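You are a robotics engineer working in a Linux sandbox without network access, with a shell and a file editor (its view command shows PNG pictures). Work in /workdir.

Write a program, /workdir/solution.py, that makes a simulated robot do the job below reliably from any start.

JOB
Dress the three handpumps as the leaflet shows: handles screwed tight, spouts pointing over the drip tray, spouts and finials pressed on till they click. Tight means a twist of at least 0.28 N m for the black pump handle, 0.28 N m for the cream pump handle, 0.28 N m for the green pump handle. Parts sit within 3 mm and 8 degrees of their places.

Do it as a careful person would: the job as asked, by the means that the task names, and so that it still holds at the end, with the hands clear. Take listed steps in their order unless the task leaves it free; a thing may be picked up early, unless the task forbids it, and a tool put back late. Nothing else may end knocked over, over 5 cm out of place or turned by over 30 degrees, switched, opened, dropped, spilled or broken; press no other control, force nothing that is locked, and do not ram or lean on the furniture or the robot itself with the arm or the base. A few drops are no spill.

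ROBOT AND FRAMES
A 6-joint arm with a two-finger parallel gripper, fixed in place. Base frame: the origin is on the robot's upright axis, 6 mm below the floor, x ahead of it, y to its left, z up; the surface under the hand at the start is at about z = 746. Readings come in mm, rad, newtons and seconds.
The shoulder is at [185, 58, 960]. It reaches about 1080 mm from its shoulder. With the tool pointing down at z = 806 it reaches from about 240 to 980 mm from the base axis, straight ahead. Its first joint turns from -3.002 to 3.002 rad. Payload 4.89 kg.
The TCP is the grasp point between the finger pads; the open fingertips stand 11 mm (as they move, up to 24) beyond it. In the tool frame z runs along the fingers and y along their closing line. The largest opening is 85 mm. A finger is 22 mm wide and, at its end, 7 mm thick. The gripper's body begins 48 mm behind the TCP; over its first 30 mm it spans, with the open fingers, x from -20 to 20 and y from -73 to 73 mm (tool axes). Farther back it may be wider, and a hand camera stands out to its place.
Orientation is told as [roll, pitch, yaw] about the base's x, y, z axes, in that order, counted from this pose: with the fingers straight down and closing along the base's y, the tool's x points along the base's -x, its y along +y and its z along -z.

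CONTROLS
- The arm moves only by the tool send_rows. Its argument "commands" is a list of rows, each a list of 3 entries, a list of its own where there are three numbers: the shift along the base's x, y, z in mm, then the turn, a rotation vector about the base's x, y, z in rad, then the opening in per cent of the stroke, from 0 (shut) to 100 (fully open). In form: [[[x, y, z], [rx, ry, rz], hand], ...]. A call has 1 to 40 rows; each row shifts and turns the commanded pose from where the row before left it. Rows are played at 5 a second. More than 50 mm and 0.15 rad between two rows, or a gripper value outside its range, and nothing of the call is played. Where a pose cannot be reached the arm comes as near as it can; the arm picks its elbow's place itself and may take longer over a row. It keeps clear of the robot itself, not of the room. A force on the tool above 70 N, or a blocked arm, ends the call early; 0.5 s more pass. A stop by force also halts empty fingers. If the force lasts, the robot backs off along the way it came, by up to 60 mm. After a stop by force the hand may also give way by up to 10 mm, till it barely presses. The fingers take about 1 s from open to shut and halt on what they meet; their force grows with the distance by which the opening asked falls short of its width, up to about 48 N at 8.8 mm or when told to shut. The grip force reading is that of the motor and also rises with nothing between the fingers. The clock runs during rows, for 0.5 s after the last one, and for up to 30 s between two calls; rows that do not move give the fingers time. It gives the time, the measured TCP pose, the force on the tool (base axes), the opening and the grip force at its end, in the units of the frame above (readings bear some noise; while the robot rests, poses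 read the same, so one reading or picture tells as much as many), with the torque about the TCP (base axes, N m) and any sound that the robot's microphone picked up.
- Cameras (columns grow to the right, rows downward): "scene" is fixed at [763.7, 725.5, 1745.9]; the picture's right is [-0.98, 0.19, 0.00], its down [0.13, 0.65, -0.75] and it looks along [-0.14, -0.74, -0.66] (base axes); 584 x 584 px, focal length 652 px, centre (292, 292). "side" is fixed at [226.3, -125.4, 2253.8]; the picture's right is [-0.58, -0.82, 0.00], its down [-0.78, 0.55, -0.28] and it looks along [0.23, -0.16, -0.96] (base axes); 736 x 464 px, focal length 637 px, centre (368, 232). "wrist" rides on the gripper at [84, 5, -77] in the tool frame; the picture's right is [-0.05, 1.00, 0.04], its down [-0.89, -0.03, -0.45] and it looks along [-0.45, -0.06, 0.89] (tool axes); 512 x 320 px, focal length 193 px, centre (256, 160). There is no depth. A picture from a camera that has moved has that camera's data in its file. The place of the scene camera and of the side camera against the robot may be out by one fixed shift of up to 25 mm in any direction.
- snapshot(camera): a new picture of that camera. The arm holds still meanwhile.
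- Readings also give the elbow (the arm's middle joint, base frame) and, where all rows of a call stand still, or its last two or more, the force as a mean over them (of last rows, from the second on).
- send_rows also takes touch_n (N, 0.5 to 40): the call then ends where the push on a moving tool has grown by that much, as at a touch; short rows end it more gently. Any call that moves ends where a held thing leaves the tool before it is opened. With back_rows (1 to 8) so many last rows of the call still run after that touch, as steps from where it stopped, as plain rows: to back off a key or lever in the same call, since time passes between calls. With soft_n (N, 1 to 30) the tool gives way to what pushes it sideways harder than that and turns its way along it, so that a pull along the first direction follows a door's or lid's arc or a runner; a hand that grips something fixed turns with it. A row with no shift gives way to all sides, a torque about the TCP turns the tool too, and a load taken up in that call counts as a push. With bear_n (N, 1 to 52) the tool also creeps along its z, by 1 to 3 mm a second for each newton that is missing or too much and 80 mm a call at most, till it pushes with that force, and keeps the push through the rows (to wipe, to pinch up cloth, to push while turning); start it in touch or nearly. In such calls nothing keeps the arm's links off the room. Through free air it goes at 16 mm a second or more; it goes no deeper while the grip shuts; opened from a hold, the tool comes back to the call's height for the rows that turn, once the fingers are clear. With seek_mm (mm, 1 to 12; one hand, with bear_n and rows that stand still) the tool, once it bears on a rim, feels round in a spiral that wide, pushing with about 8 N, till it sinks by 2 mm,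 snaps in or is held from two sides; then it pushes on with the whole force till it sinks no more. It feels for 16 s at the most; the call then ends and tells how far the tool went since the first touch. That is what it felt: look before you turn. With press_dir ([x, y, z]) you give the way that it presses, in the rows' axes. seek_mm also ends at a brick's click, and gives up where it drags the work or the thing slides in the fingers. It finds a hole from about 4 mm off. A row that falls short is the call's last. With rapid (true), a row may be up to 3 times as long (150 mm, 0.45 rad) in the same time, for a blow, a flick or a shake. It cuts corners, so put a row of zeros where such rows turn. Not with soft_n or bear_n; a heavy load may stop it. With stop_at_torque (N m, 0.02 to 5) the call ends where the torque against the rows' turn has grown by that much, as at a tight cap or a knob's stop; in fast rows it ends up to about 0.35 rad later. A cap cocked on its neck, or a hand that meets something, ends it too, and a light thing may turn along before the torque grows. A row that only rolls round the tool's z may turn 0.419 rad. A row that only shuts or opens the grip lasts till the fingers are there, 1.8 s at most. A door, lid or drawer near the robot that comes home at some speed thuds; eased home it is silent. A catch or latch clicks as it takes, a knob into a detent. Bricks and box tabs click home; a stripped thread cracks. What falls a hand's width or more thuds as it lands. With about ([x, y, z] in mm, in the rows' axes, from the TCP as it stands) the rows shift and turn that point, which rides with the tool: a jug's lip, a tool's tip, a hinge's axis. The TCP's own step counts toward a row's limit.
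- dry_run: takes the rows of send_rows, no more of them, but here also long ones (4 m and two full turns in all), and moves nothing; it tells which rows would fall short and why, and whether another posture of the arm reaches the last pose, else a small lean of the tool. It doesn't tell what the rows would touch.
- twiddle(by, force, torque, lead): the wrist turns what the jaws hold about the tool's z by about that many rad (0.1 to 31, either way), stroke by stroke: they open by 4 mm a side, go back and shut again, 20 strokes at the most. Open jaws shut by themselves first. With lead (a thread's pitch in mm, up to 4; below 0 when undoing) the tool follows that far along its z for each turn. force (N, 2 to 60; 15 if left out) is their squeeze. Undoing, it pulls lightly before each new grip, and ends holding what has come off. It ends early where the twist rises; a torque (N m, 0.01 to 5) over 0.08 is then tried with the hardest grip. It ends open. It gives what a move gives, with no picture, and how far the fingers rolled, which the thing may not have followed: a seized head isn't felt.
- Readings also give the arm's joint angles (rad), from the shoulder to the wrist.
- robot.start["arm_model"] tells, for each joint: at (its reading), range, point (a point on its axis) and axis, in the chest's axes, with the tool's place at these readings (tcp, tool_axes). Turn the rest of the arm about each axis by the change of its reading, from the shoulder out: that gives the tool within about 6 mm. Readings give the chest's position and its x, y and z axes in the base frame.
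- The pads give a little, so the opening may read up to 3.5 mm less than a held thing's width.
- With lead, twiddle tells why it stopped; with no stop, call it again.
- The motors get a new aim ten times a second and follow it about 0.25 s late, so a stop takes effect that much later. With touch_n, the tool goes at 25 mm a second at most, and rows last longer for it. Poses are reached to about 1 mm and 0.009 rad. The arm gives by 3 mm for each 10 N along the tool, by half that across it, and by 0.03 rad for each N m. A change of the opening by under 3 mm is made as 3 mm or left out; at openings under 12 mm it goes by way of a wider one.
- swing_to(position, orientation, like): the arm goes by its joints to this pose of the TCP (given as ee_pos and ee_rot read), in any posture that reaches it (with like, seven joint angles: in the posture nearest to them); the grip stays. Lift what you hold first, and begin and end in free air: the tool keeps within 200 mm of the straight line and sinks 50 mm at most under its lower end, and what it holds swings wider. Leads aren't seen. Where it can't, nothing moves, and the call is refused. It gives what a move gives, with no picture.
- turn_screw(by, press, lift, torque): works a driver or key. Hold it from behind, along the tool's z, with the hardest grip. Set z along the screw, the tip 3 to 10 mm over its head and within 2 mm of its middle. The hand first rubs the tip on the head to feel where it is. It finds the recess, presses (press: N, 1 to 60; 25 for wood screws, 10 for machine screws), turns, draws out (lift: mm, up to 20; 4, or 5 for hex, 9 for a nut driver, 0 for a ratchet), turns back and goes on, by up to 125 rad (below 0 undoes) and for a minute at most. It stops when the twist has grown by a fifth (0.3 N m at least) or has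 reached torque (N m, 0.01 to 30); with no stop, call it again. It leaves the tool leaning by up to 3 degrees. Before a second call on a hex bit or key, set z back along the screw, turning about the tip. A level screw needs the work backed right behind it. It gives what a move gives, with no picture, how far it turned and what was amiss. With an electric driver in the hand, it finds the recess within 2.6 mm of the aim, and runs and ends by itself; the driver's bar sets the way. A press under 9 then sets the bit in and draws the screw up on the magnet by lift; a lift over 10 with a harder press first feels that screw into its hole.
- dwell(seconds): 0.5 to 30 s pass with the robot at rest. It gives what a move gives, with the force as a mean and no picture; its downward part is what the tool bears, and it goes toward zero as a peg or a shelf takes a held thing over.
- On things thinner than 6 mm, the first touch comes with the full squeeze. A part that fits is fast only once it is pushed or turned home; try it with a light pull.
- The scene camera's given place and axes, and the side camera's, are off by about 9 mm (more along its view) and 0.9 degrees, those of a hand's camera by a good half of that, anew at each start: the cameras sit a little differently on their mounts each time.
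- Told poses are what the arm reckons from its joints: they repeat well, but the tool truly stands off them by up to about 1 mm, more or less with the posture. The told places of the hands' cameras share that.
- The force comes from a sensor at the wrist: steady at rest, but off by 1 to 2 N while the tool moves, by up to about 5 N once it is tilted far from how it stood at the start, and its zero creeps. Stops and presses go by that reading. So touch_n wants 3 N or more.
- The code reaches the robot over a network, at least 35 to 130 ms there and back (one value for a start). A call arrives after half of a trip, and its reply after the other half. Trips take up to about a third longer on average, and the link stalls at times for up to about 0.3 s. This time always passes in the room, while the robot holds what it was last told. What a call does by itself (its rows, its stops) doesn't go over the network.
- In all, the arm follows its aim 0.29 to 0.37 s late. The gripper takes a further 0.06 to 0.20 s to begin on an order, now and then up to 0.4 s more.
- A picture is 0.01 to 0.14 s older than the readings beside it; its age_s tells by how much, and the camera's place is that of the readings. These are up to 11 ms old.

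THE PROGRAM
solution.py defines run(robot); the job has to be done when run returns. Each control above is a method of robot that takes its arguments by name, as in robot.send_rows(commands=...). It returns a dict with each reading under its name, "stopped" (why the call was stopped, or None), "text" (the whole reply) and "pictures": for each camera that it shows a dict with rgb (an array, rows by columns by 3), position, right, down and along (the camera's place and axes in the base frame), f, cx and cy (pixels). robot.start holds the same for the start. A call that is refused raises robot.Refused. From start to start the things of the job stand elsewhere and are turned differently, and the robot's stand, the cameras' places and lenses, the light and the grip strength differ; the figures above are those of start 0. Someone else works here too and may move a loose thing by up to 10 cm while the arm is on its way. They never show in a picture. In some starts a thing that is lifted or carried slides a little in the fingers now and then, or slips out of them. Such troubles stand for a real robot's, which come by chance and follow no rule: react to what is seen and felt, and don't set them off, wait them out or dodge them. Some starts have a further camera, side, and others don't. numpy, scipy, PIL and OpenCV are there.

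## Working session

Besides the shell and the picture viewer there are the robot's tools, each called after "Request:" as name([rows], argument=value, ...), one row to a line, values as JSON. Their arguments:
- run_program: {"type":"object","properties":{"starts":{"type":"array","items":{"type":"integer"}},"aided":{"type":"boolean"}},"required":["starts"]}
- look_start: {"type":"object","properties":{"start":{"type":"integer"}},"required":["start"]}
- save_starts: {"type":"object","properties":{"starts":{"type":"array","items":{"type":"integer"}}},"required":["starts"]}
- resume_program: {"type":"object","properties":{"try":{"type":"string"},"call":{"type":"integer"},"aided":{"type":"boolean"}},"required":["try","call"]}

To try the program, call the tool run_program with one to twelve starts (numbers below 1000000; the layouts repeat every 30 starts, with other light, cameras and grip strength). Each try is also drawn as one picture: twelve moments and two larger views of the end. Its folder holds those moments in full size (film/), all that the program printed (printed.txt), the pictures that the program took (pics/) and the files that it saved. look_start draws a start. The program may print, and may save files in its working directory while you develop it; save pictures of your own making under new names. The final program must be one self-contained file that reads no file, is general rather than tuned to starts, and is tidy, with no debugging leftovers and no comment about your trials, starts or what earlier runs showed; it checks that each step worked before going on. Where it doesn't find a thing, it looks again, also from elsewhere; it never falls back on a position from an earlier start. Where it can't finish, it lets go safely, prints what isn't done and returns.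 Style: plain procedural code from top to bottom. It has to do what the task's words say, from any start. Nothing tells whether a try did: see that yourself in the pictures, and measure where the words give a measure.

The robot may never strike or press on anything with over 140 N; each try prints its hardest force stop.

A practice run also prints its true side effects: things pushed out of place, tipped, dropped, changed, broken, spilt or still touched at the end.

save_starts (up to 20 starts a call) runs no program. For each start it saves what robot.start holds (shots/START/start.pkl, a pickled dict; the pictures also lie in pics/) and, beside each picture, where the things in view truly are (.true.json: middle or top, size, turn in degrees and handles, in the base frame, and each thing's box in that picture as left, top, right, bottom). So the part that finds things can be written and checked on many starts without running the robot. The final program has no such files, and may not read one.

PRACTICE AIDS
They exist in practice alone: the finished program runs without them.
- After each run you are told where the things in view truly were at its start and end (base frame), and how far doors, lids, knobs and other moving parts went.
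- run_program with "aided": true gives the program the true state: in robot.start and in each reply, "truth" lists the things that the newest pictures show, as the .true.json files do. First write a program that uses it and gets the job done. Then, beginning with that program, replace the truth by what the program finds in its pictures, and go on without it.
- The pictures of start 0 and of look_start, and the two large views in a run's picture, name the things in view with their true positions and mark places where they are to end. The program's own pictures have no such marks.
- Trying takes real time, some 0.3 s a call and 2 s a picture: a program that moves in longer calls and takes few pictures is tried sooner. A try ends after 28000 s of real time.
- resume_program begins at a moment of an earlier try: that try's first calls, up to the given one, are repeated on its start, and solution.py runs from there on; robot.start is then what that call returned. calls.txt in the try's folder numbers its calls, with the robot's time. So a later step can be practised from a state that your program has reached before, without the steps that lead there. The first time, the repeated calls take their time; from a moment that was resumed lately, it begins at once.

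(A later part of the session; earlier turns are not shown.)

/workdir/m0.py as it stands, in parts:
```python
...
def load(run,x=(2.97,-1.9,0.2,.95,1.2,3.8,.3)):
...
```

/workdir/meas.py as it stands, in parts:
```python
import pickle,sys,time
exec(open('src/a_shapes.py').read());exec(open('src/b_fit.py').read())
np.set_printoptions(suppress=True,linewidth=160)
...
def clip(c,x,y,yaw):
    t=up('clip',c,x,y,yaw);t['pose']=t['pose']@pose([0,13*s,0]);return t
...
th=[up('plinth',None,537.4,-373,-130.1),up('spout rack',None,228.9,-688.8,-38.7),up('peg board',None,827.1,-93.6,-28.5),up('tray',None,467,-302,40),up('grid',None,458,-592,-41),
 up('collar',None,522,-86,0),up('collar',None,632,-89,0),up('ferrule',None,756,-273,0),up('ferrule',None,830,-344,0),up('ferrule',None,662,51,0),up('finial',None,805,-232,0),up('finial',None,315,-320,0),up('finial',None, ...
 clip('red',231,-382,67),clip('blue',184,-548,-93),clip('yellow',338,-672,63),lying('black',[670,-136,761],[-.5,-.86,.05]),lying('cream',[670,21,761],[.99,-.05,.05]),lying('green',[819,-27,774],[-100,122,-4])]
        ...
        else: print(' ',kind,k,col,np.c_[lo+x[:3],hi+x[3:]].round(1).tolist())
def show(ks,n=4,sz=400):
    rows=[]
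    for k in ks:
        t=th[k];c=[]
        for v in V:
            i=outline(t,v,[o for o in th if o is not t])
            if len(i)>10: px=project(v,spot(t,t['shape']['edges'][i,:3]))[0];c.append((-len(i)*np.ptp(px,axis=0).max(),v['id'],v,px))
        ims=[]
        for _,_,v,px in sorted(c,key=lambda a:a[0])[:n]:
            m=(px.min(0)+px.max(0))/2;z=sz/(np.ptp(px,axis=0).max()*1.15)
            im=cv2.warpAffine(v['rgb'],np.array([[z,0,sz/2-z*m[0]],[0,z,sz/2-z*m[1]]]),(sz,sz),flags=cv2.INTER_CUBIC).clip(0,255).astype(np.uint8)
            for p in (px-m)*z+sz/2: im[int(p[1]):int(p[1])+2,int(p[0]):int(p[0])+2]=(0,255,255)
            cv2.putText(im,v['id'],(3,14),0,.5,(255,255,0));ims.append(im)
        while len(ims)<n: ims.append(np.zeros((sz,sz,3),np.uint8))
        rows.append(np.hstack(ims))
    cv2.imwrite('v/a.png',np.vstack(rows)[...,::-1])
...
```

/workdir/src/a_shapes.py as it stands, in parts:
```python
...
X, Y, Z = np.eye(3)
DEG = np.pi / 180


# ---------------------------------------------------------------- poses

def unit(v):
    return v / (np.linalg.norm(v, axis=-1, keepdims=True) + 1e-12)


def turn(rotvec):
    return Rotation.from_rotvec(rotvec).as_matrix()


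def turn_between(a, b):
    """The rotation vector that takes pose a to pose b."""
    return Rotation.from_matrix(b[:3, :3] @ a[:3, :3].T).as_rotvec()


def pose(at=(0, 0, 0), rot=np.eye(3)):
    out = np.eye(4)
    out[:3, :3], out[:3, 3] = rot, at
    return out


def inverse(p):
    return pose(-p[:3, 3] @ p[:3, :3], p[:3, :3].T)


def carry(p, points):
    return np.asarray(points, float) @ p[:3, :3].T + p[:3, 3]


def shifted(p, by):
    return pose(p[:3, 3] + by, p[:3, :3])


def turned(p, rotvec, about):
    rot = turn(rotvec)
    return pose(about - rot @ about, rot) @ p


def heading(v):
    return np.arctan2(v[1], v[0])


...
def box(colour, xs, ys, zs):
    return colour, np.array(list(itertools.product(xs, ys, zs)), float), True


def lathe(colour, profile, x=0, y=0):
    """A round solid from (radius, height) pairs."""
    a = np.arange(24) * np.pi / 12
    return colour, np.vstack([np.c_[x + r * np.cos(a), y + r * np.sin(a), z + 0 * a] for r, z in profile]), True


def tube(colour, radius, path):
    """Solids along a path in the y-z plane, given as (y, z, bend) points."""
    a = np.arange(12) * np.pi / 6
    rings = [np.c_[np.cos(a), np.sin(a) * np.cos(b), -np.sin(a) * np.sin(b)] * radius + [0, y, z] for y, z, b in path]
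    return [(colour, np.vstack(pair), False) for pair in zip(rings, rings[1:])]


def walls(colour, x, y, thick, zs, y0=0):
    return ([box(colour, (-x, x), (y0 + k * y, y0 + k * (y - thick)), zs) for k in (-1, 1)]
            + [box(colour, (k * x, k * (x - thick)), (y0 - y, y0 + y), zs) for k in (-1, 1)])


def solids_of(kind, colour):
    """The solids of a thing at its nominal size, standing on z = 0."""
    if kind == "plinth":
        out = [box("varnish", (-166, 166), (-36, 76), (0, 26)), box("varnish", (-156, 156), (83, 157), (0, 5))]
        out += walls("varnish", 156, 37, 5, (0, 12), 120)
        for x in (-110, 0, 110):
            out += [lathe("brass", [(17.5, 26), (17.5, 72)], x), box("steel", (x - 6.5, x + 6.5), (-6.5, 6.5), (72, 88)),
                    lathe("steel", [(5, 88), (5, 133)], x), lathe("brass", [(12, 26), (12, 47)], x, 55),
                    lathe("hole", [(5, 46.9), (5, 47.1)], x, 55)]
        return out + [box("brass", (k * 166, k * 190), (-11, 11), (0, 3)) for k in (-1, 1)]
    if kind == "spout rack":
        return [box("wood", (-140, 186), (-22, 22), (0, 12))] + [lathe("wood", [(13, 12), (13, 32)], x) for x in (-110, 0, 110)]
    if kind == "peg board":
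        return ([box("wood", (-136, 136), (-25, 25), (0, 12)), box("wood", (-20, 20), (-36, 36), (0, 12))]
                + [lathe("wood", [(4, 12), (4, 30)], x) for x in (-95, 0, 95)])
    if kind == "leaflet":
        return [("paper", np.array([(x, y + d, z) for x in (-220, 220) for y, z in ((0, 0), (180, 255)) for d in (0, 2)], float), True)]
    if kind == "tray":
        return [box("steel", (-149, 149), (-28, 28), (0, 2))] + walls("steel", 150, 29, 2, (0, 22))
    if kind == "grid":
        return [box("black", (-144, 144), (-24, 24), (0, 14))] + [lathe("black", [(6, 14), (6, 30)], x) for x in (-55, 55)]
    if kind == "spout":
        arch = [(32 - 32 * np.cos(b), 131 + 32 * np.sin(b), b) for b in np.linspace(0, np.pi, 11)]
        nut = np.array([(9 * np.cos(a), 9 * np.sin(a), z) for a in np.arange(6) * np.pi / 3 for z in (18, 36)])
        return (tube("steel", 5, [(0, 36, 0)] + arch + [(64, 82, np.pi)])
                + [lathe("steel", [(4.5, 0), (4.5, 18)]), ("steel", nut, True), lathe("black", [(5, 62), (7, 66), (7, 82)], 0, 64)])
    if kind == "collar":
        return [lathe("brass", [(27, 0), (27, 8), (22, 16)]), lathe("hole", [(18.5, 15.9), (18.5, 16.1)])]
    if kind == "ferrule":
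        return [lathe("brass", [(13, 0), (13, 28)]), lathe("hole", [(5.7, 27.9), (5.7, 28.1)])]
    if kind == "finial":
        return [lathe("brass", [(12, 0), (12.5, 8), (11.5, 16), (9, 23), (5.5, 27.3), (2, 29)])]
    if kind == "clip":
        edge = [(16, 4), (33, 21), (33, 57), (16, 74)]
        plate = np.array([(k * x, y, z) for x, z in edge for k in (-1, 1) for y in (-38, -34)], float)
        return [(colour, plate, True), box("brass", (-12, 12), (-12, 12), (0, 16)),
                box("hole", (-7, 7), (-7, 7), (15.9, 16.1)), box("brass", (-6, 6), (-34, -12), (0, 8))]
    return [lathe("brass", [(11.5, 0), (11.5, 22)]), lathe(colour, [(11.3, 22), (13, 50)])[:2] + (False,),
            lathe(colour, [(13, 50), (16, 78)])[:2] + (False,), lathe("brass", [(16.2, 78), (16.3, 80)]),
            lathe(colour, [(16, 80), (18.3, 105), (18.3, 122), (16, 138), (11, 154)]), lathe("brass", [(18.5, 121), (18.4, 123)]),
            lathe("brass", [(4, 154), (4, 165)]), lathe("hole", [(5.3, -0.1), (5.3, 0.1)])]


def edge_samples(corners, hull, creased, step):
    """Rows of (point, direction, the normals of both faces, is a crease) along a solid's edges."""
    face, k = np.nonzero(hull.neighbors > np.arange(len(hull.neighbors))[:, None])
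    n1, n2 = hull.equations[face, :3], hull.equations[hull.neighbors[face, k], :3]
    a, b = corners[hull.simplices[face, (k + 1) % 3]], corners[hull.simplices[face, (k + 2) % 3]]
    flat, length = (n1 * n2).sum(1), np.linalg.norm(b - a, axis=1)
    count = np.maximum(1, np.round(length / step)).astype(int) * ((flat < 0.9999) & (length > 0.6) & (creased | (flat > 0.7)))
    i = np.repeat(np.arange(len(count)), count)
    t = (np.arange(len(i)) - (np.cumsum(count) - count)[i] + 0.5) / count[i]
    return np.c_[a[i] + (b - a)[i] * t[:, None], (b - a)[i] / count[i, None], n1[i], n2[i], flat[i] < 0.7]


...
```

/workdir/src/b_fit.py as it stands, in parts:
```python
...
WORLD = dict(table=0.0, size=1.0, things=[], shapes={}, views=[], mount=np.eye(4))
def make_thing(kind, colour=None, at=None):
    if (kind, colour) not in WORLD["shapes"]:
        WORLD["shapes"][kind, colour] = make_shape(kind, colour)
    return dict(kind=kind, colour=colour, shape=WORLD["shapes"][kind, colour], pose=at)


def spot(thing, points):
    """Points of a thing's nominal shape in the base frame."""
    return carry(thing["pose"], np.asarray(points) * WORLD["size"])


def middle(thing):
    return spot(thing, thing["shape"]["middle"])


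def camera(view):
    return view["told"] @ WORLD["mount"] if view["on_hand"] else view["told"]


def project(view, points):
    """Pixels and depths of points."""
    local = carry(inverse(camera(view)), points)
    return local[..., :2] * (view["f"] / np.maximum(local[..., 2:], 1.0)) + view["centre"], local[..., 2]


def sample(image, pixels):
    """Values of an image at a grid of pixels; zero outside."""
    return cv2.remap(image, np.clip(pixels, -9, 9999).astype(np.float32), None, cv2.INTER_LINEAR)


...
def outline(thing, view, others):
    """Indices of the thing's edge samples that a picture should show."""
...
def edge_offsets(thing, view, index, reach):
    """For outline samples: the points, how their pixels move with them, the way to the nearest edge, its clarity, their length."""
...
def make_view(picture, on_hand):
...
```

View /workdir/v/a.png

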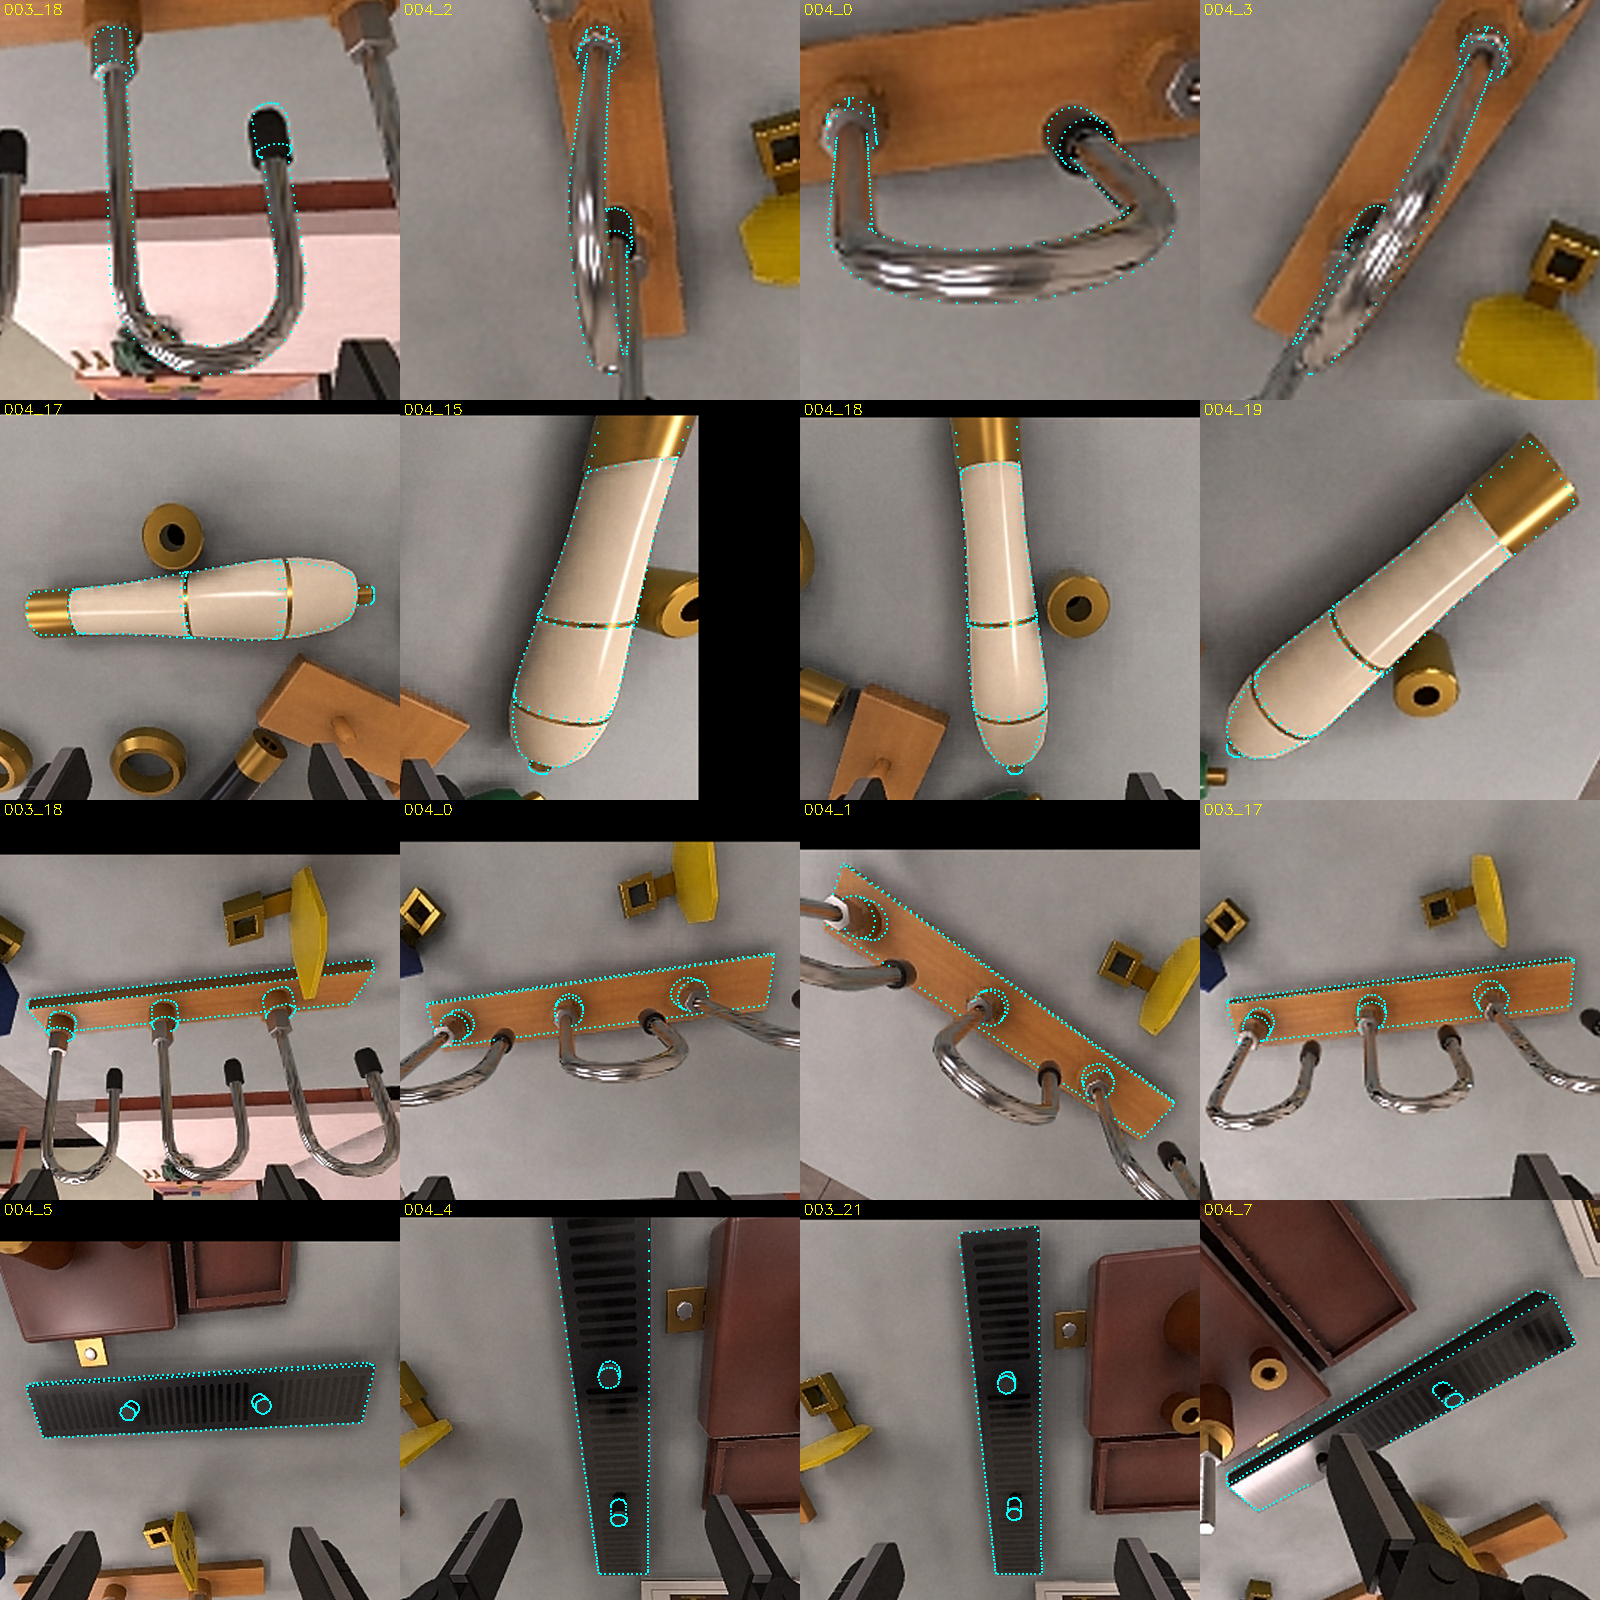

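```bash
cd /workdir; python - <<'E'
import re
s=open('src/a_shapes.py').read()
a=s.index('def solids_of');b=s.index('def edge_samples')
s=s[:a]+'''def solids_of(kind, colour):
    """The solids of a thing at its nominal size, standing on z = 0."""
    if kind == "plinth":
        out = [box("varnish", (-167, 167), (-37.3, 75.3), (0, 26.5)), box("varnish", (-156, 156), (85, 156.5), (0, 4))]
        out += walls("varnish", 156.7, 36, 5.5, (0, 14), 120.8)
        for x in PUMPS:
            out += [lathe("brass", [(17.8, 27), (17.8, 72.5)], x), box("steel", (x - 6.5, x + 6.5), (-6.5, 6.5), (72.5, 89)),
                    lathe("steel", [(4.9, 89), (4.9, 133)], x), lathe("brass", [(11.5, 27), (12, 48)], x, 55),
                    lathe("hole", [(5, 47.9), (5, 48.1)], x, 55)]
        return out + [box("brass", (k * 167, k * 191), (-11.7, 11.7), (0, 3)) for k in (-1, 1)]
    if kind == "spout rack":
        return [box("wood", (-138, 186), (-25, 25), (0, 12))] + [lathe("wood", [(13, 12), (13, 32)], x) for x in PUMPS]
    if kind == "peg board":
        return ([box("wood", (-135, 135), (-25, 25), (0, 12)), box("wood", (-20, 20), (-35.5, 35.5), (0, 12))]
                + [lathe("wood", [(4.2, 12), (4, 30)], x) for x in PEGS])
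    if kind == "leaflet":
        sheet = [(x, y + d, z) for x in (-220, 220) for y, z in ((0, 0), (180, 255)) for d in (0, 2)]
        return [("paper", np.array(sheet, float), True)]
    if kind == "tray":
        return [box("steel", (-149, 149), (-28, 28), (0, 2))] + walls("steel", 150, 29, 2, (0, 21.7))
    if kind == "grid":
        return [box("black", (-144, 144), (-24, 24), (0, 15))] + [lathe("black", [(5.5, 15), (6.5, 29.5)], x) for x in (-55, 55)]
    if kind == "spout":
        arch = [(32 - 32 * np.cos(b), 131 + 32 * np.sin(b), b) for b in np.linspace(0, np.pi, 11)]
        nut = np.array([(9.6 * np.cos(a), 9.6 * np.sin(a), z) for a in np.arange(6) * np.pi / 3 for z in (18, 36)])
        return (tube("steel", 5, [(0, 36, 0)] + arch + [(64, 85, np.pi)])
                + [lathe("steel", [(4.5, 0), (4.5, 18)]), ("steel", nut, True), lathe("black", [(5.5, 65), (7.5, 69), (7.5, 85)], 0, 64)])
    if kind == "collar":
        return [lathe("brass", [(27, 0), (27, 9)]), lathe("brass", [(27, 9), (22.5, 16)]), lathe("hole", [(18.7, 15.9), (18.7, 16.1)])]
    if kind == "ferrule":
        return [lathe("brass", [(12.8, 0), (12.8, 27.7)]), lathe("hole", [(5.4, 27.8), (5.4, 28)])]
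    if kind == "finial":
        return [lathe("brass", [(12.3, 0), (12.3, 12), (11.6, 17), (9.5, 22.5), (6, 27), (2, 29)])]
    if kind == "clip":
        edge = [(14, 0), (33, 19), (33, 55), (14, 74)]
        plate = np.array([(k * x, y, z) for x, z in edge for k in (-1, 1) for y in (-37.3, -33.7)], float)
        return [(colour, plate, True), box("brass", (-12.7, 12.7), (-12.7, 12.7), (0, 16)),
                box("hole", (-7.2, 7.2), (-7.2, 7.2), (15.9, 16.1)), box("brass", (-7.5, 7.5), (-34, -12.7), (0, 4))]
    return [lathe("brass", [(12.8, 0), (12.8, 22)]), lathe(colour, [(12, 22), (12.6, 50)], creased=False),
            lathe(colour, [(12.6, 50), (15.2, 78)], creased=False), lathe("brass", [(15.5, 78), (15.7, 80)]),
            lathe(colour, [(15.4, 80), (17.9, 106), (19, 126), (17, 139), (11.5, 153.5)]), lathe("brass", [(19.2, 124), (19.2, 126)]),
            lathe("brass", [(4.3, 153.5), (4.3, 164.5)]), lathe("hole", [(5.3, -0.1), (5.3, 0.1)])]


'''+s[b:]
s=s.replace('def lathe(colour, profile, x=0, y=0):','def lathe(colour, profile, x=0, y=0, creased=True):').replace('for r, z in profile]), True','for r, z in profile]), creased')
s=s.replace('DEG = np.pi / 180\n','DEG = np.pi / 180\nPUMPS = (-110, 0, 110)\nPEGS = (-95, 0, 95)\n')
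open('src/a_shapes.py','w').write(s)
E
sed -i 's/def show(ks,n=4,sz=400)/def show(ks,n=3,sz=460)/' meas.py
python meas.py "spout rack,handle,clip,plinth" 0 22 15 | tail -n +24 | grep -v "plinth [12][0-9]"
```

```text
  spout rack 0 wood [[-137.4, 187.0], [-23.9, 25.4], [0.7, 12.9]]
  spout rack 1 wood [-111.3    0.8] [(13.1, 13.8), (13.5, 32.1)]
  spout rack 2 wood [-0.7  0.3] [(12.5, 12.7), (12.1, 32.3)]
  spout rack 3 wood [109.   -0.8] [(13.1, 11.6), (11.8, 32.5)]
  handle 0 brass [ 0. -0.] [(12.7, -0.5), (12.8, 21.7)]
  handle 1 green [ 0.  -0.1] [(11.7, 22.0), (12.5, 50.0)]
  handle 2 green [-0.   0.1] [(12.7, 50.0), (15.1, 78.0)]
  handle 3 brass [ 0.1 -0.2] [(15.6, 78.1), (15.4, 80.6)]
  handle 4 green [-0.  -0.2] [(15.3, 80.5), (17.8, 106.4), (18.8, 125.2), (16.8, 140.6), (11.7, 154.0)]
  handle 5 brass [ 0.1 -0.1] [(18.3, 123.9), (19.1, 125.5)]
  handle 6 brass [-0.1 -0. ] [(4.8, 153.9), (4.3, 163.9)]
  handle 7 hole [-0.2 -0.2] [(5.1, 0.3), (5.3, 0.1)]
  clip 0 yellow [[-32.5, 33.0], [-37.3, -33.5], [1.7, 74.1]]
  clip 1 brass [[-12.9, 12.7], [-13.0, 12.7], [0.3, 15.6]]
  clip 2 hole [[-7.6, 7.2], [-7.5, 7.2], [15.5, 15.5]]
  clip 3 brass [[-8.1, 7.7], [-33.5, -12.9], [0.3, 3.4]]
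  plinth 0 varnish [[-167.7, 167.8], [-38.4, 75.2], [1.2, 27.0]]
  plinth 1 varnish [[-156.0, 155.9], [85.9, 155.3], [3.1, 3.0]]
  plinth 2 varnish [[-156.7, 156.1], [85.3, 90.9], [6.1, 12.5]]
  plinth 3 varnish [[-156.6, 156.7], [151.2, 157.0], [-1.6, 13.4]]
  plinth 4 varnish [[-156.8, -150.9], [85.2, 156.5], [-2.1, 14.1]]
  plinth 5 varnish [[150.7, 156.4], [85.3, 157.2], [-2.5, 14.4]]
  plinth 6 brass [-109.7    0.1] [(17.8, 29.7), (18.0, 72.8)]
  plinth 7 steel [[-116.5, -103.5], [-6.7, 6.6], [73.9, 89.2]]
  plinth 8 steel [-110.1   -0.1] [(4.9, 89.5), (4.7, 133.0)]
  plinth 9 brass [-109.7   55.3] [(11.6, 29.7), (12.1, 48.1)]
```

View /workdir/v/a.png

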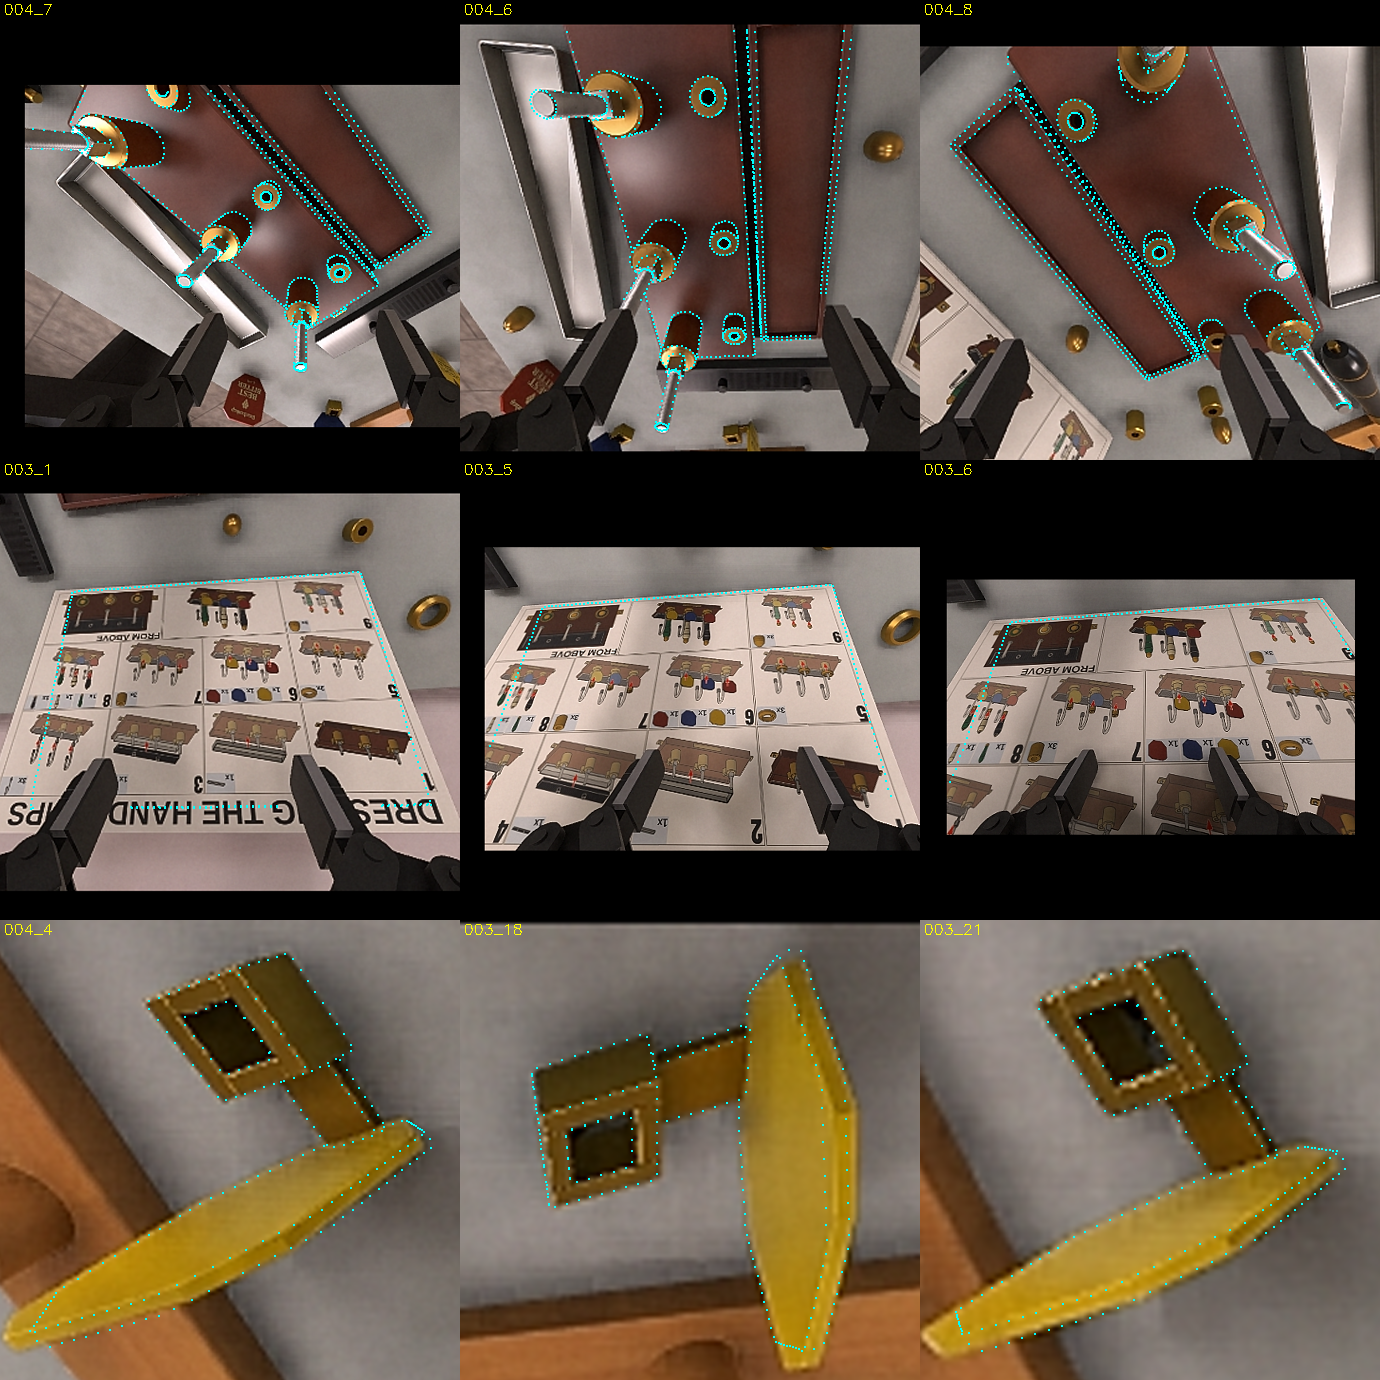

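```bash
cd /workdir; cat > t.py <<'E'
from meas import *
ims=[]
for k in (13,14,15):
    t=th[k];best=[]
    for v in V:
        d=camera(v)[:3,3]-spot(t,[0,-35,37]);px,z=project(v,spot(t,t['shape']['corners']))
        if (sample(v['free'],px[None])>.5).all(): best.append((-abs(unit(d)@t['pose'][:3,1])/np.linalg.norm(d),v['id'],v))
    v=sorted(best)[0][2]
    x,z=np.meshgrid(np.arange(-45,45,.25),np.arange(85,-10,-.25))
    im=sample(v['rgb'],project(v,spot(t,np.stack([x,x*0-35.5,z],-1)))[0]).astype(np.uint8)
    im[20::40,::3]=(0,255,255);im[::3,20::40]=(0,255,255);ims.append(im)
cv2.imwrite('v/a.png',np.hstack(ims)[...,::-1])
def ray(v,u,w):
    c=camera(v);return c[:3,3],unit(c[:3,:3]@[(u-256)/v['f'],(w-160)/v['f'],1])
from scipy.optimize import least_squares
sh=pickle.load(open('runs/003_start0/shots.pkl','rb'));v=make_view(sh[2],True)
px=np.array([(715,93),(217,126),(57,527),(885,523)])/1.9
def res(x):
    P=carry(pose([x[0],x[1],746.3],turn(Z*x[2])),[[-x[3],0,0],[x[3],0,0],[x[3],x[4],x[5]],[-x[3],x[4],x[5]]])
    return (project(v,P)[0]-px).ravel()
r=least_squares(res,[741,-510,-2.3,220,180,255]);print(r.x,r.fun.round(1))
E
python t.py
```

```text
[ 736.24426128 -522.44122003   -2.30289924  222.66343624  158.42777912  275.87960508] [ 0.1 -0.2  0.1  0.2 -0.  -0.1 -0.1  0.1]
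```

View /workdir/v/a.png

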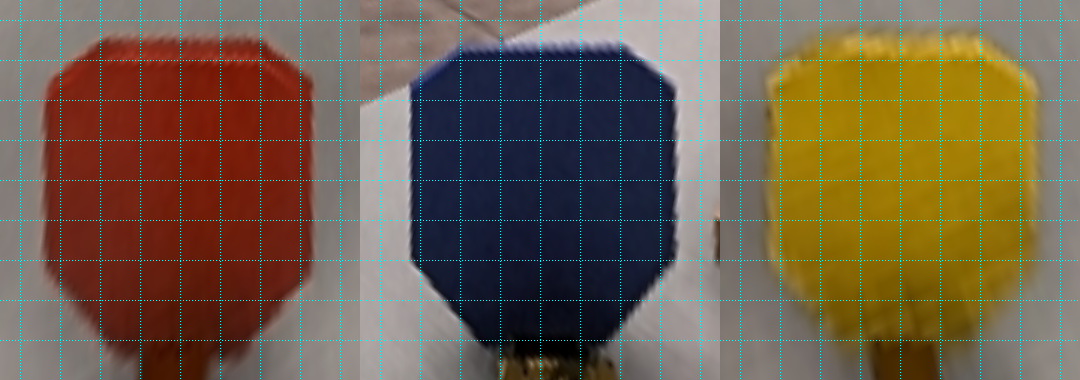

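```bash
cd /workdir; python - <<'E'
s=open('src/a_shapes.py').read()
s=s.replace('[(14, 0), (33, 19), (33, 55), (14, 74)]','[(16, 0), (33, 20), (33, 62), (20, 74)]').replace('for x in (-220, 220) for y, z in ((0, 0), (180, 255))','for x in (-233.5, 233.5) for y, z in ((0, 0), (166, 289))')
s=s.replace('(-7.5, 7.5), (-34, -12.7), (0, 4)','(-8, 8), (-34, -12.7), (0, 3.5)').replace('(-167, 167), (-37.3, 75.3), (0, 26.5)','(-167.7, 167.7), (-38.3, 75.3), (0.7, 27)').replace('(-138, 186)','(-136.5, 187.5)').replace('(17.8, 27), (17.8, 72.5)','(17.8, 28), (17.9, 72.7)').replace('(11.5, 27), (12, 48)','(11.8, 28), (12, 48)')
open('src/a_shapes.py','w').write(s)
E
cat >> src/b_fit.py <<'E'


def neighbours(thing):
    return [t for t in WORLD["things"] if t is not thing and t["pose"] is not None]


def robust_step(jacobian, offset, weight, scale, sigma, so_far):
    """A least-squares step that discounts outliers and stays within about sigma of where the fit began."""
    step = np.zeros(len(sigma))
    for _ in range(4):
        w = weight / (1 + ((offset - jacobian @ step) / scale) ** 2)
        step = np.linalg.solve(jacobian.T @ (jacobian * w[:, None]) + np.diag(sigma ** -2),
                               jacobian.T @ (w * offset) - so_far / sigma ** 2)
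    return step


def fit(thing, views, slack, reaches=(5, 4, 3, 2, 1.5), frame=None, others=None):
    """Move a thing till its outline lies on the pictures' edges. Slack is (mm, mm, mm, deg, deg, deg) in the frame's axes."""
    frame = pose(middle(thing)) if frame is None else frame
    others = neighbours(thing) if others is None else others
    axes, centre, first = frame[:3, :3], frame[:3, 3], thing["pose"]
    sigma, moved = np.maximum(slack, 1e-3) * [1, 1, 1, DEG, DEG, DEG], np.zeros(6)
    for n, reach in enumerate(reaches):
        if n % 2 == 0:
            shown = [(view, outline(thing, view, others)) for view in views]
        found = [edge_offsets(thing, view, index, reach) for view, index in shown if len(index) > 4]
        if not found:
            return
        points, slope, offset, clarity, length = (np.concatenate(a) for a in zip(*found))
        jacobian = np.c_[slope @ axes, np.cross(points - centre - axes @ moved[:3], slope) @ axes]
        moved += robust_step(jacobian, offset, clarity * length / reach, reach / 3, sigma, moved)
        thing["pose"] = shifted(turned(first, axes @ moved[3:], centre), axes @ moved[:3])


def edge_match(thing, views, others=None):
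    """The share of the thing's outline that lies on an edge, and how many pixels of outline are in view."""
    others = neighbours(thing) if others is None else others
    good = total = 0.0
    for view in views:
        index = outline(thing, view, others)
        if len(index) > 4:
            _, _, offset, clarity, length = edge_offsets(thing, view, index, 2)
            good += (length * clarity * np.exp(-(offset / 1.2) ** 2)).sum()
            total += length.sum()
    return good / (total + 10), total
E
cat > src/d_arm.py <<'E'


# ---------------------------------------------------------------- the arm and the hand

ARM = dict(robot=None, tool=None, aim=None, width=85.0, order=100.0, reply=None, held=None, grip=None)


def learn_arm(robot):
    model, chest = robot.start["arm_model"], np.array(robot.start["chest position"])
    p, side = np.array(model["point"]), np.array(model["axis"][1])
    flat = p - np.outer(p @ side, side)
    ARM.update(robot=robot, base=chest + p[0], side=(p[5] - p[0]) @ side, limits=np.delete(model["range"], 2, 0),
               upper=np.linalg.norm(flat[3] - flat[1]), fore=np.linalg.norm(flat[4] - flat[3]),
               crank=abs((p[6] - p[5]) @ model["axis"][5]), hand=(model["tcp"] - p[5]) @ model["axis"][6])
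    note(robot.start)


def posture(tool):
    """The joint angles for a pose, how much more the arm could stretch, and points from the wrist to the elbow."""
    z = tool[:3, 2]
    wrist = tool[:3, 3] - ARM["hand"] * z - ARM["base"]
    pan = heading(wrist) - np.arcsin(min(ARM["side"] / np.hypot(wrist[0], wrist[1]), 1))
    out, side = np.array([np.cos(pan), np.sin(pan), 0]), np.array([-np.sin(pan), np.cos(pan), 0])
    crank = unit(Z * (z @ out) - out * z[2])
    end = wrist - ARM["crank"] * crank
    a, b, span = ARM["upper"], ARM["fore"], np.hypot(end @ out, end[2])
    bend = np.arccos(np.clip((span ** 2 - a ** 2 - b ** 2) / (2 * a * b), -1, 1))
    lift = np.arctan2(end @ out, end[2]) - np.arctan2(b * np.sin(bend), a + b * np.cos(bend))
    angles = np.array([pan, lift, bend, lift + bend + np.arctan2(crank[2], crank @ out), np.arccos(np.clip(z @ side, -1, 1)),
                       np.arctan2(crank @ tool[:3, 1], -crank @ tool[:3, 0])])
    elbow = a * (np.sin(lift) * out + np.cos(lift) * Z)
    return angles, a + b - span, ARM["base"] + np.array([wrist, end - 20 * crank, end - (ARM["side"] + 10) * side, elbow])


def reachable(tool, spare=8):
    angles, stretch, links = posture(tool)
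    return bool(stretch > spare and np.all((angles > ARM["limits"][:, 0] + 0.1) & (angles < ARM["limits"][:, 1] - 0.1))
                and 0.35 < angles[4] < 2.8 and angles[3] > 0.5 and np.hypot(*(links[0] - ARM["base"])[:2]) > 230)


def fingertip(width):
    """How far the fingertips stand beyond the TCP."""
    return 24.3 - 13.3 * (max(width - 8, 0) / 77) ** 2.2


def hand_boxes(width):
    """The half of the hand at y > 0: rows of middle, half sizes and turn about x, in the tool frame."""
    h, tip = width / 2, fingertip(width)
    rows = [(0, h + 3.5, tip - 19, 11, 3.5, 19, 0), (0, h + 10, tip - 22, 7.5, 3, 16, 0)]
    joints = np.array([(13, -77), (h + 6.5, tip - 44), (h + 25, tip - 46), (min(55 + h / 3, 62), -62 - 0.56 * h)])
    for a, b, half in zip(joints, joints[1:], (19.5, 14, 14)):
        rows.append((0, *(a + b) / 2, half, np.linalg.norm(b - a) / 2 + 5, 6.5, heading(b - a)))
    return np.array(rows + [(0, 0, -75, 16, 19, 26.5, 0), (0, 0, -85, 22, 50, 16, 0), (-42, 0, -103, 12, 20, 19, 0),
                            (83, 0, -96, 18, 16, 20, 0), (52, 0, -115, 16, 7, 12, 0)])


def hand_corners(width):
    rows = hand_boxes(width)
    signs = np.array(list(itertools.product((-1, 1), repeat=3)))
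    half = np.array([r[:3] + (signs * r[3:6]) @ turn(X * r[6]).T for r in rows])
    return np.stack([half, half * [1, -1, 1]], 1)


def hand_gaps(tool, width, cloud):
    """The gap between each box of the hand and the points; the last entry is that of the wrist and the forearm."""
    local = (cloud - tool[:3, 3]) @ tool[:3, :3]
    arm = np.hypot(np.maximum(np.hypot(local[:, 0], local[:, 1]) - 39, 0), np.maximum(np.abs(local[:, 2] + 200) - 102, 0)).min(initial=99)
    links = posture(tool)[2]
    high = cloud[cloud[:, 2] > links[:, 2].min() - 100]
    for a, b in zip(links, links[1:]):
        t = np.clip((high - a) @ (b - a) / ((b - a) @ (b - a)), 0, 1)
        arm = min(arm, np.linalg.norm(high - a - np.outer(t, b - a), axis=1).min(initial=999) - 55)
    arm = min(arm, links[:, 2].min() - WORLD["table"] - 60)
    x, y, z = local[(np.abs(local - [22, 0, -50]) < [115, 110, 115]).all(1)].astype(np.float32).T
    cx, cy, cz, hx, hy, hz, a = hand_boxes(width).astype(np.float32).T[..., None]
    y, z = np.abs(y) - cy, z - cz
    dx, dy, dz = np.abs(x - cx) - hx, np.abs(y * np.cos(a) + z * np.sin(a)) - hy, np.abs(z * np.cos(a) - y * np.sin(a)) - hz
    gaps = (np.sqrt(np.maximum(dx, 0) ** 2 + np.maximum(dy, 0) ** 2 + np.maximum(dz, 0) ** 2)
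            + np.minimum(np.maximum(np.maximum(dx, dy), dz), 0))
    return np.append(gaps.min(1, initial=35), arm)


def hand_pose(at, facing, lean=0.0):
    """The tool pointing down, its camera looking toward a heading, and the fingers leaning that way."""
    return pose(at, turn(Z * facing) @ turn(-Y * lean) @ np.diag([-1.0, 1.0, -1.0]))


def note(reply):
    tool = pose(reply["ee_pos"], Rotation.from_euler("xyz", reply["ee_rot"]).as_matrix() @ np.diag([-1.0, 1.0, -1.0]))
    ARM.update(tool=tool, aim=tool, width=reply["grip_width"], reply=reply)
    if ARM["held"] is not None:
        ARM["held"]["pose"] = tool @ ARM["grip"]
    return reply


def route(a, b, step=45):
    """Poses from a to b, one for each row, that go round the robot and keep the last joint within its range."""
    pa, pb = a[:3, 3] - ARM["base"], b[:3, 3] - ARM["base"]
    roll_a, roll_b = posture(a)[0][5], posture(b)[0][5]
    count = int(np.linalg.norm(pb - pa) / step) + 1
    while True:
        poses = [a]
        for t in np.arange(1, count + 1) / count:
            at = pa + t * (pb - pa)
            at[:2] *= (np.hypot(*pa[:2]) * (1 - t) + np.hypot(*pb[:2]) * t) / np.hypot(*at[:2])
            z = unit(a[:3, 2] * (1 - t) + b[:3, 2] * t)
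            x = unit(np.cross(poses[-1][:3, 1], z))
            p = pose(ARM["base"] + at, np.stack([x, np.cross(z, x), z], 1))
            poses.append(p @ pose(rot=turn(Z * (roll_a + t * (roll_b - roll_a) - posture(p)[0][5]))))
        excess = max(max(np.linalg.norm(q[:3, 3] - p[:3, 3]) / step, np.linalg.norm(turn_between(p, q)) / 0.145)
                     for p, q in zip(poses, poses[1:]))
        if excess <= 1 or count > 200:
            return poses[1:]
        count = int(count * excess) + 1


def play(poses, **options):
    """Send the tool through the poses; a stop ends it."""
    for k in range(0, len(poses), 40):
        chain = [ARM["aim"]] + poses[k:k + 40]
        rows = [[(q[:3, 3] - p[:3, 3]).round(3).tolist(), turn_between(p, q).round(5).tolist(), ARM["order"]]
                for p, q in zip(chain, chain[1:])]
        reply = note(ARM["robot"].send_rows(commands=rows, **options))
        if reply["stopped"]:
            break
    return reply


def move(target, step=45, rest=0, **options):
    return play(route(ARM["aim"], target, step) + [target] * rest, **options)


def jaws(width):
    ARM["order"] = float(np.clip(width / 0.85, 0, 100))
    return play([ARM["aim"]] * 2)


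def snap():
    """A picture from the hand's camera, with the fingers masked."""
    view = make_view(ARM["robot"].snapshot(camera="wrist")["pictures"]["wrist"], True)
    mask = np.zeros(view["free"].shape, np.uint8)
    for corners in hand_corners(ARM["width"])[:5].reshape(-1, 8, 3):
        pixels = project(view, carry(ARM["tool"], corners))[0]
        cv2.fillConvexPoly(mask, cv2.convexHull(pixels.round().astype(np.int32)), 1)
    view["free"][cv2.dilate(mask, np.ones((7, 7))) > 0] = 0
    return view
E
cat > src/x_exp.py <<'E'

import pickle,time
np.set_printoptions(suppress=True,linewidth=170,precision=2)
def say(tag):
    r=ARM['reply'];skip=('clock','ee_','ft_force','wrist_t','grip_w','grasp_f','joint','elbow','chest')
    print(tag,'t',r['clock'],'p',r['ee_pos'],'F',r['ft_force'],'T',r['wrist_torque'],'w',r['grip_width'],r['grasp_force'],[l for l in r['text'].split('\n') if not l.startswith(skip)])
N=[0]
def draw(view,things,name):
    im=cv2.resize(view['rgb']*(.7+.3*view['free'][...,None]),None,fx=2,fy=2,interpolation=cv2.INTER_CUBIC).clip(0,255).astype(np.uint8)
    for t in things:
        i=outline(t,view,neighbours(t))
        for p in project(view,spot(t,t['shape']['edges'][i,:3]))[0]: im[int(p[1]*2+1),int(p[0]*2+1)]=(0,255,255)
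    N[0]+=1;cv2.imwrite('d%02d_%s.png'%(N[0],name),im[...,::-1])
def setup(robot):
    learn_arm(robot)
    WORLD.update(mount=pose([2.97,-1.9,.2],turn(np.array([.95,1.2,3.8])/1000)),size=286/300,table=746.3)
    names=[(k,None) for k in ['plinth','spout rack','peg board','tray','grid']+['collar']*2+['ferrule']*3+['finial']*3]+[('clip',c) for c in('red','blue','yellow')]+[('handle',c) for c in('black','cream','green')]+[('spout',None)]*3
    WORLD['things']=[make_thing(k,c,p) for (k,c),p in zip(names,pickle.load(open('/workdir/meas.pkl','rb')))]
    return WORLD['things']
def at_h(p,h): return shifted(p,Z*(h-p[2,3]))
def go(t,h=1030):
    a=ARM['aim'];play(route(a,at_h(a,h))+route(at_h(a,h),at_h(t,h))+route(at_h(t,h),t)+[t])
def tipat(p,facing,lean,w,back=0):
    t=hand_pose(p,facing,lean*DEG);return shifted(t,-t[:3,2]*(fingertip(w)-back))
def pick(t,g,op,h=1030,lift=40):
    ARM['order']=op/.85;go(shifted(g,Z*30),h);move(g,10,1);say('at '+t['kind']);jaws(0);say('shut')
    ARM.update(held=t,grip=inverse(ARM['tool'])@t['pose']);move(shifted(g,Z*lift),10);say('lifted')
def inhand(name):
    t=ARM['held'];v=snap();g=ARM['grip']
    fit(t,[v],(2,1,1,1,3,1 if t['kind']!='spout' else 3),(6,5,4,3,2,1.5),ARM['tool']@pose([0,0,15]))
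    ARM['grip']=inverse(ARM['tool'])@t['pose'];print('  inhand',g[:3,3],'->',ARM['grip'][:3,3],turn_between(g,ARM['grip'])/DEG,edge_match(t,[v]))
    draw(v,[t,WORLD['things'][0]],name)
def tool_for(p): return p@inverse(ARM['grip'])
def rel(t): 
    r=inverse(WORLD['things'][0]['pose'])@t['pose'];print('  rel',t['kind'],r[:3,3]/WORLD['size'],turn_between(np.eye(4),r)/DEG)
def letgo(op):
    t=ARM['held'];rel(t);ARM['held']=None;jaws(op);say('open');move(shifted(ARM['aim'],Z*50),15,1);say('up')
    v=snap();fit(t,[v],(.5,.5,5,1,1,2));rel(t);draw(v,[t],'after')
def seek(n,mm=3):
    play([ARM['aim']]*5,bear_n=n,seek_mm=mm,press_dir=[0,0,-1]);say('seek');rel(ARM['held'])
E
cat > e1.py <<'E'
def run(robot):
    th=setup(robot);P=th[0];s=WORLD['size'];back=heading(P['pose'][:3,1])
    print(posture(ARM['tool'])[0],robot.start['joint angles'])
    t=hand_pose([400,-200,800],-.7);go(t);say('go')
    for d in [0,0,.3,.3,.3,.3,-.3,-.3,-.3,-.3,2,-2,0]:
        r=note(robot.send_rows(commands=[[[d,0,0],[0,0,0],100]]));print(d,r['ee_pos'],r['ee_rot'],r['clock'])
    for w in (85,55,25,0):
        jaws(w);move(at_h(t,746.3+fingertip(w)+4));move(at_h(t,750),1,touch_n=3);say('touch %d tip %.1f'%(w,ARM['tool'][2,3]-746.3));move(t)
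    slot=lambda x,y,z:P['pose']@pose(np.array([x,y,z])*s)
    T=th[3];pick(T,tipat(spot(T,[0,-28,9]),heading(-T['pose'][:3,1]),0,2),25)
    goal=slot(0,121,4)@pose(rot=turn(Z*np.pi));go(tool_for(shifted(goal,Z*30)));inhand('tray');move(tool_for(shifted(goal,Z*14)),8,1)
    move(tool_for(shifted(goal,-Z*5)),2,touch_n=4);say('down');letgo(16)
    T=th[4];pick(T,tipat(spot(T,[-55,0,17]),heading(T['pose'][:3,1]),0,11),30)
    goal=slot(0,121,6);go(tool_for(shifted(goal,Z*35)));inhand('grid');move(tool_for(shifted(goal,Z*26)),8,1)
    move(tool_for(shifted(goal,-Z*5)),2,touch_n=4);say('down');letgo(25)
    for k,(z,lean) in enumerate([(75,25),(75,25),(135,0)]):
        T=th[19+k];g=tipat(spot(T,[0,0,z]),heading(T['pose'][:3,1]),lean,10,16)
        pick(T,g,30)
        goal=slot(PUMPS[k],55,48);go(tool_for(shifted(goal,Z*10)),1100);inhand('spout');move(tool_for(shifted(goal,Z*2)),4,1);rel(T)
        seek((12,25,40)[k])
        if k==0:
            for f in (18,24,30,40): play([ARM['aim']]*5,bear_n=f,press_dir=[0,0,-1]);say('bear');rel(T)
        letgo(30)
E
cat src/a_shapes.py src/b_fit.py src/d_arm.py src/x_exp.py e1.py > solution.py
```

```text
(no output)
```

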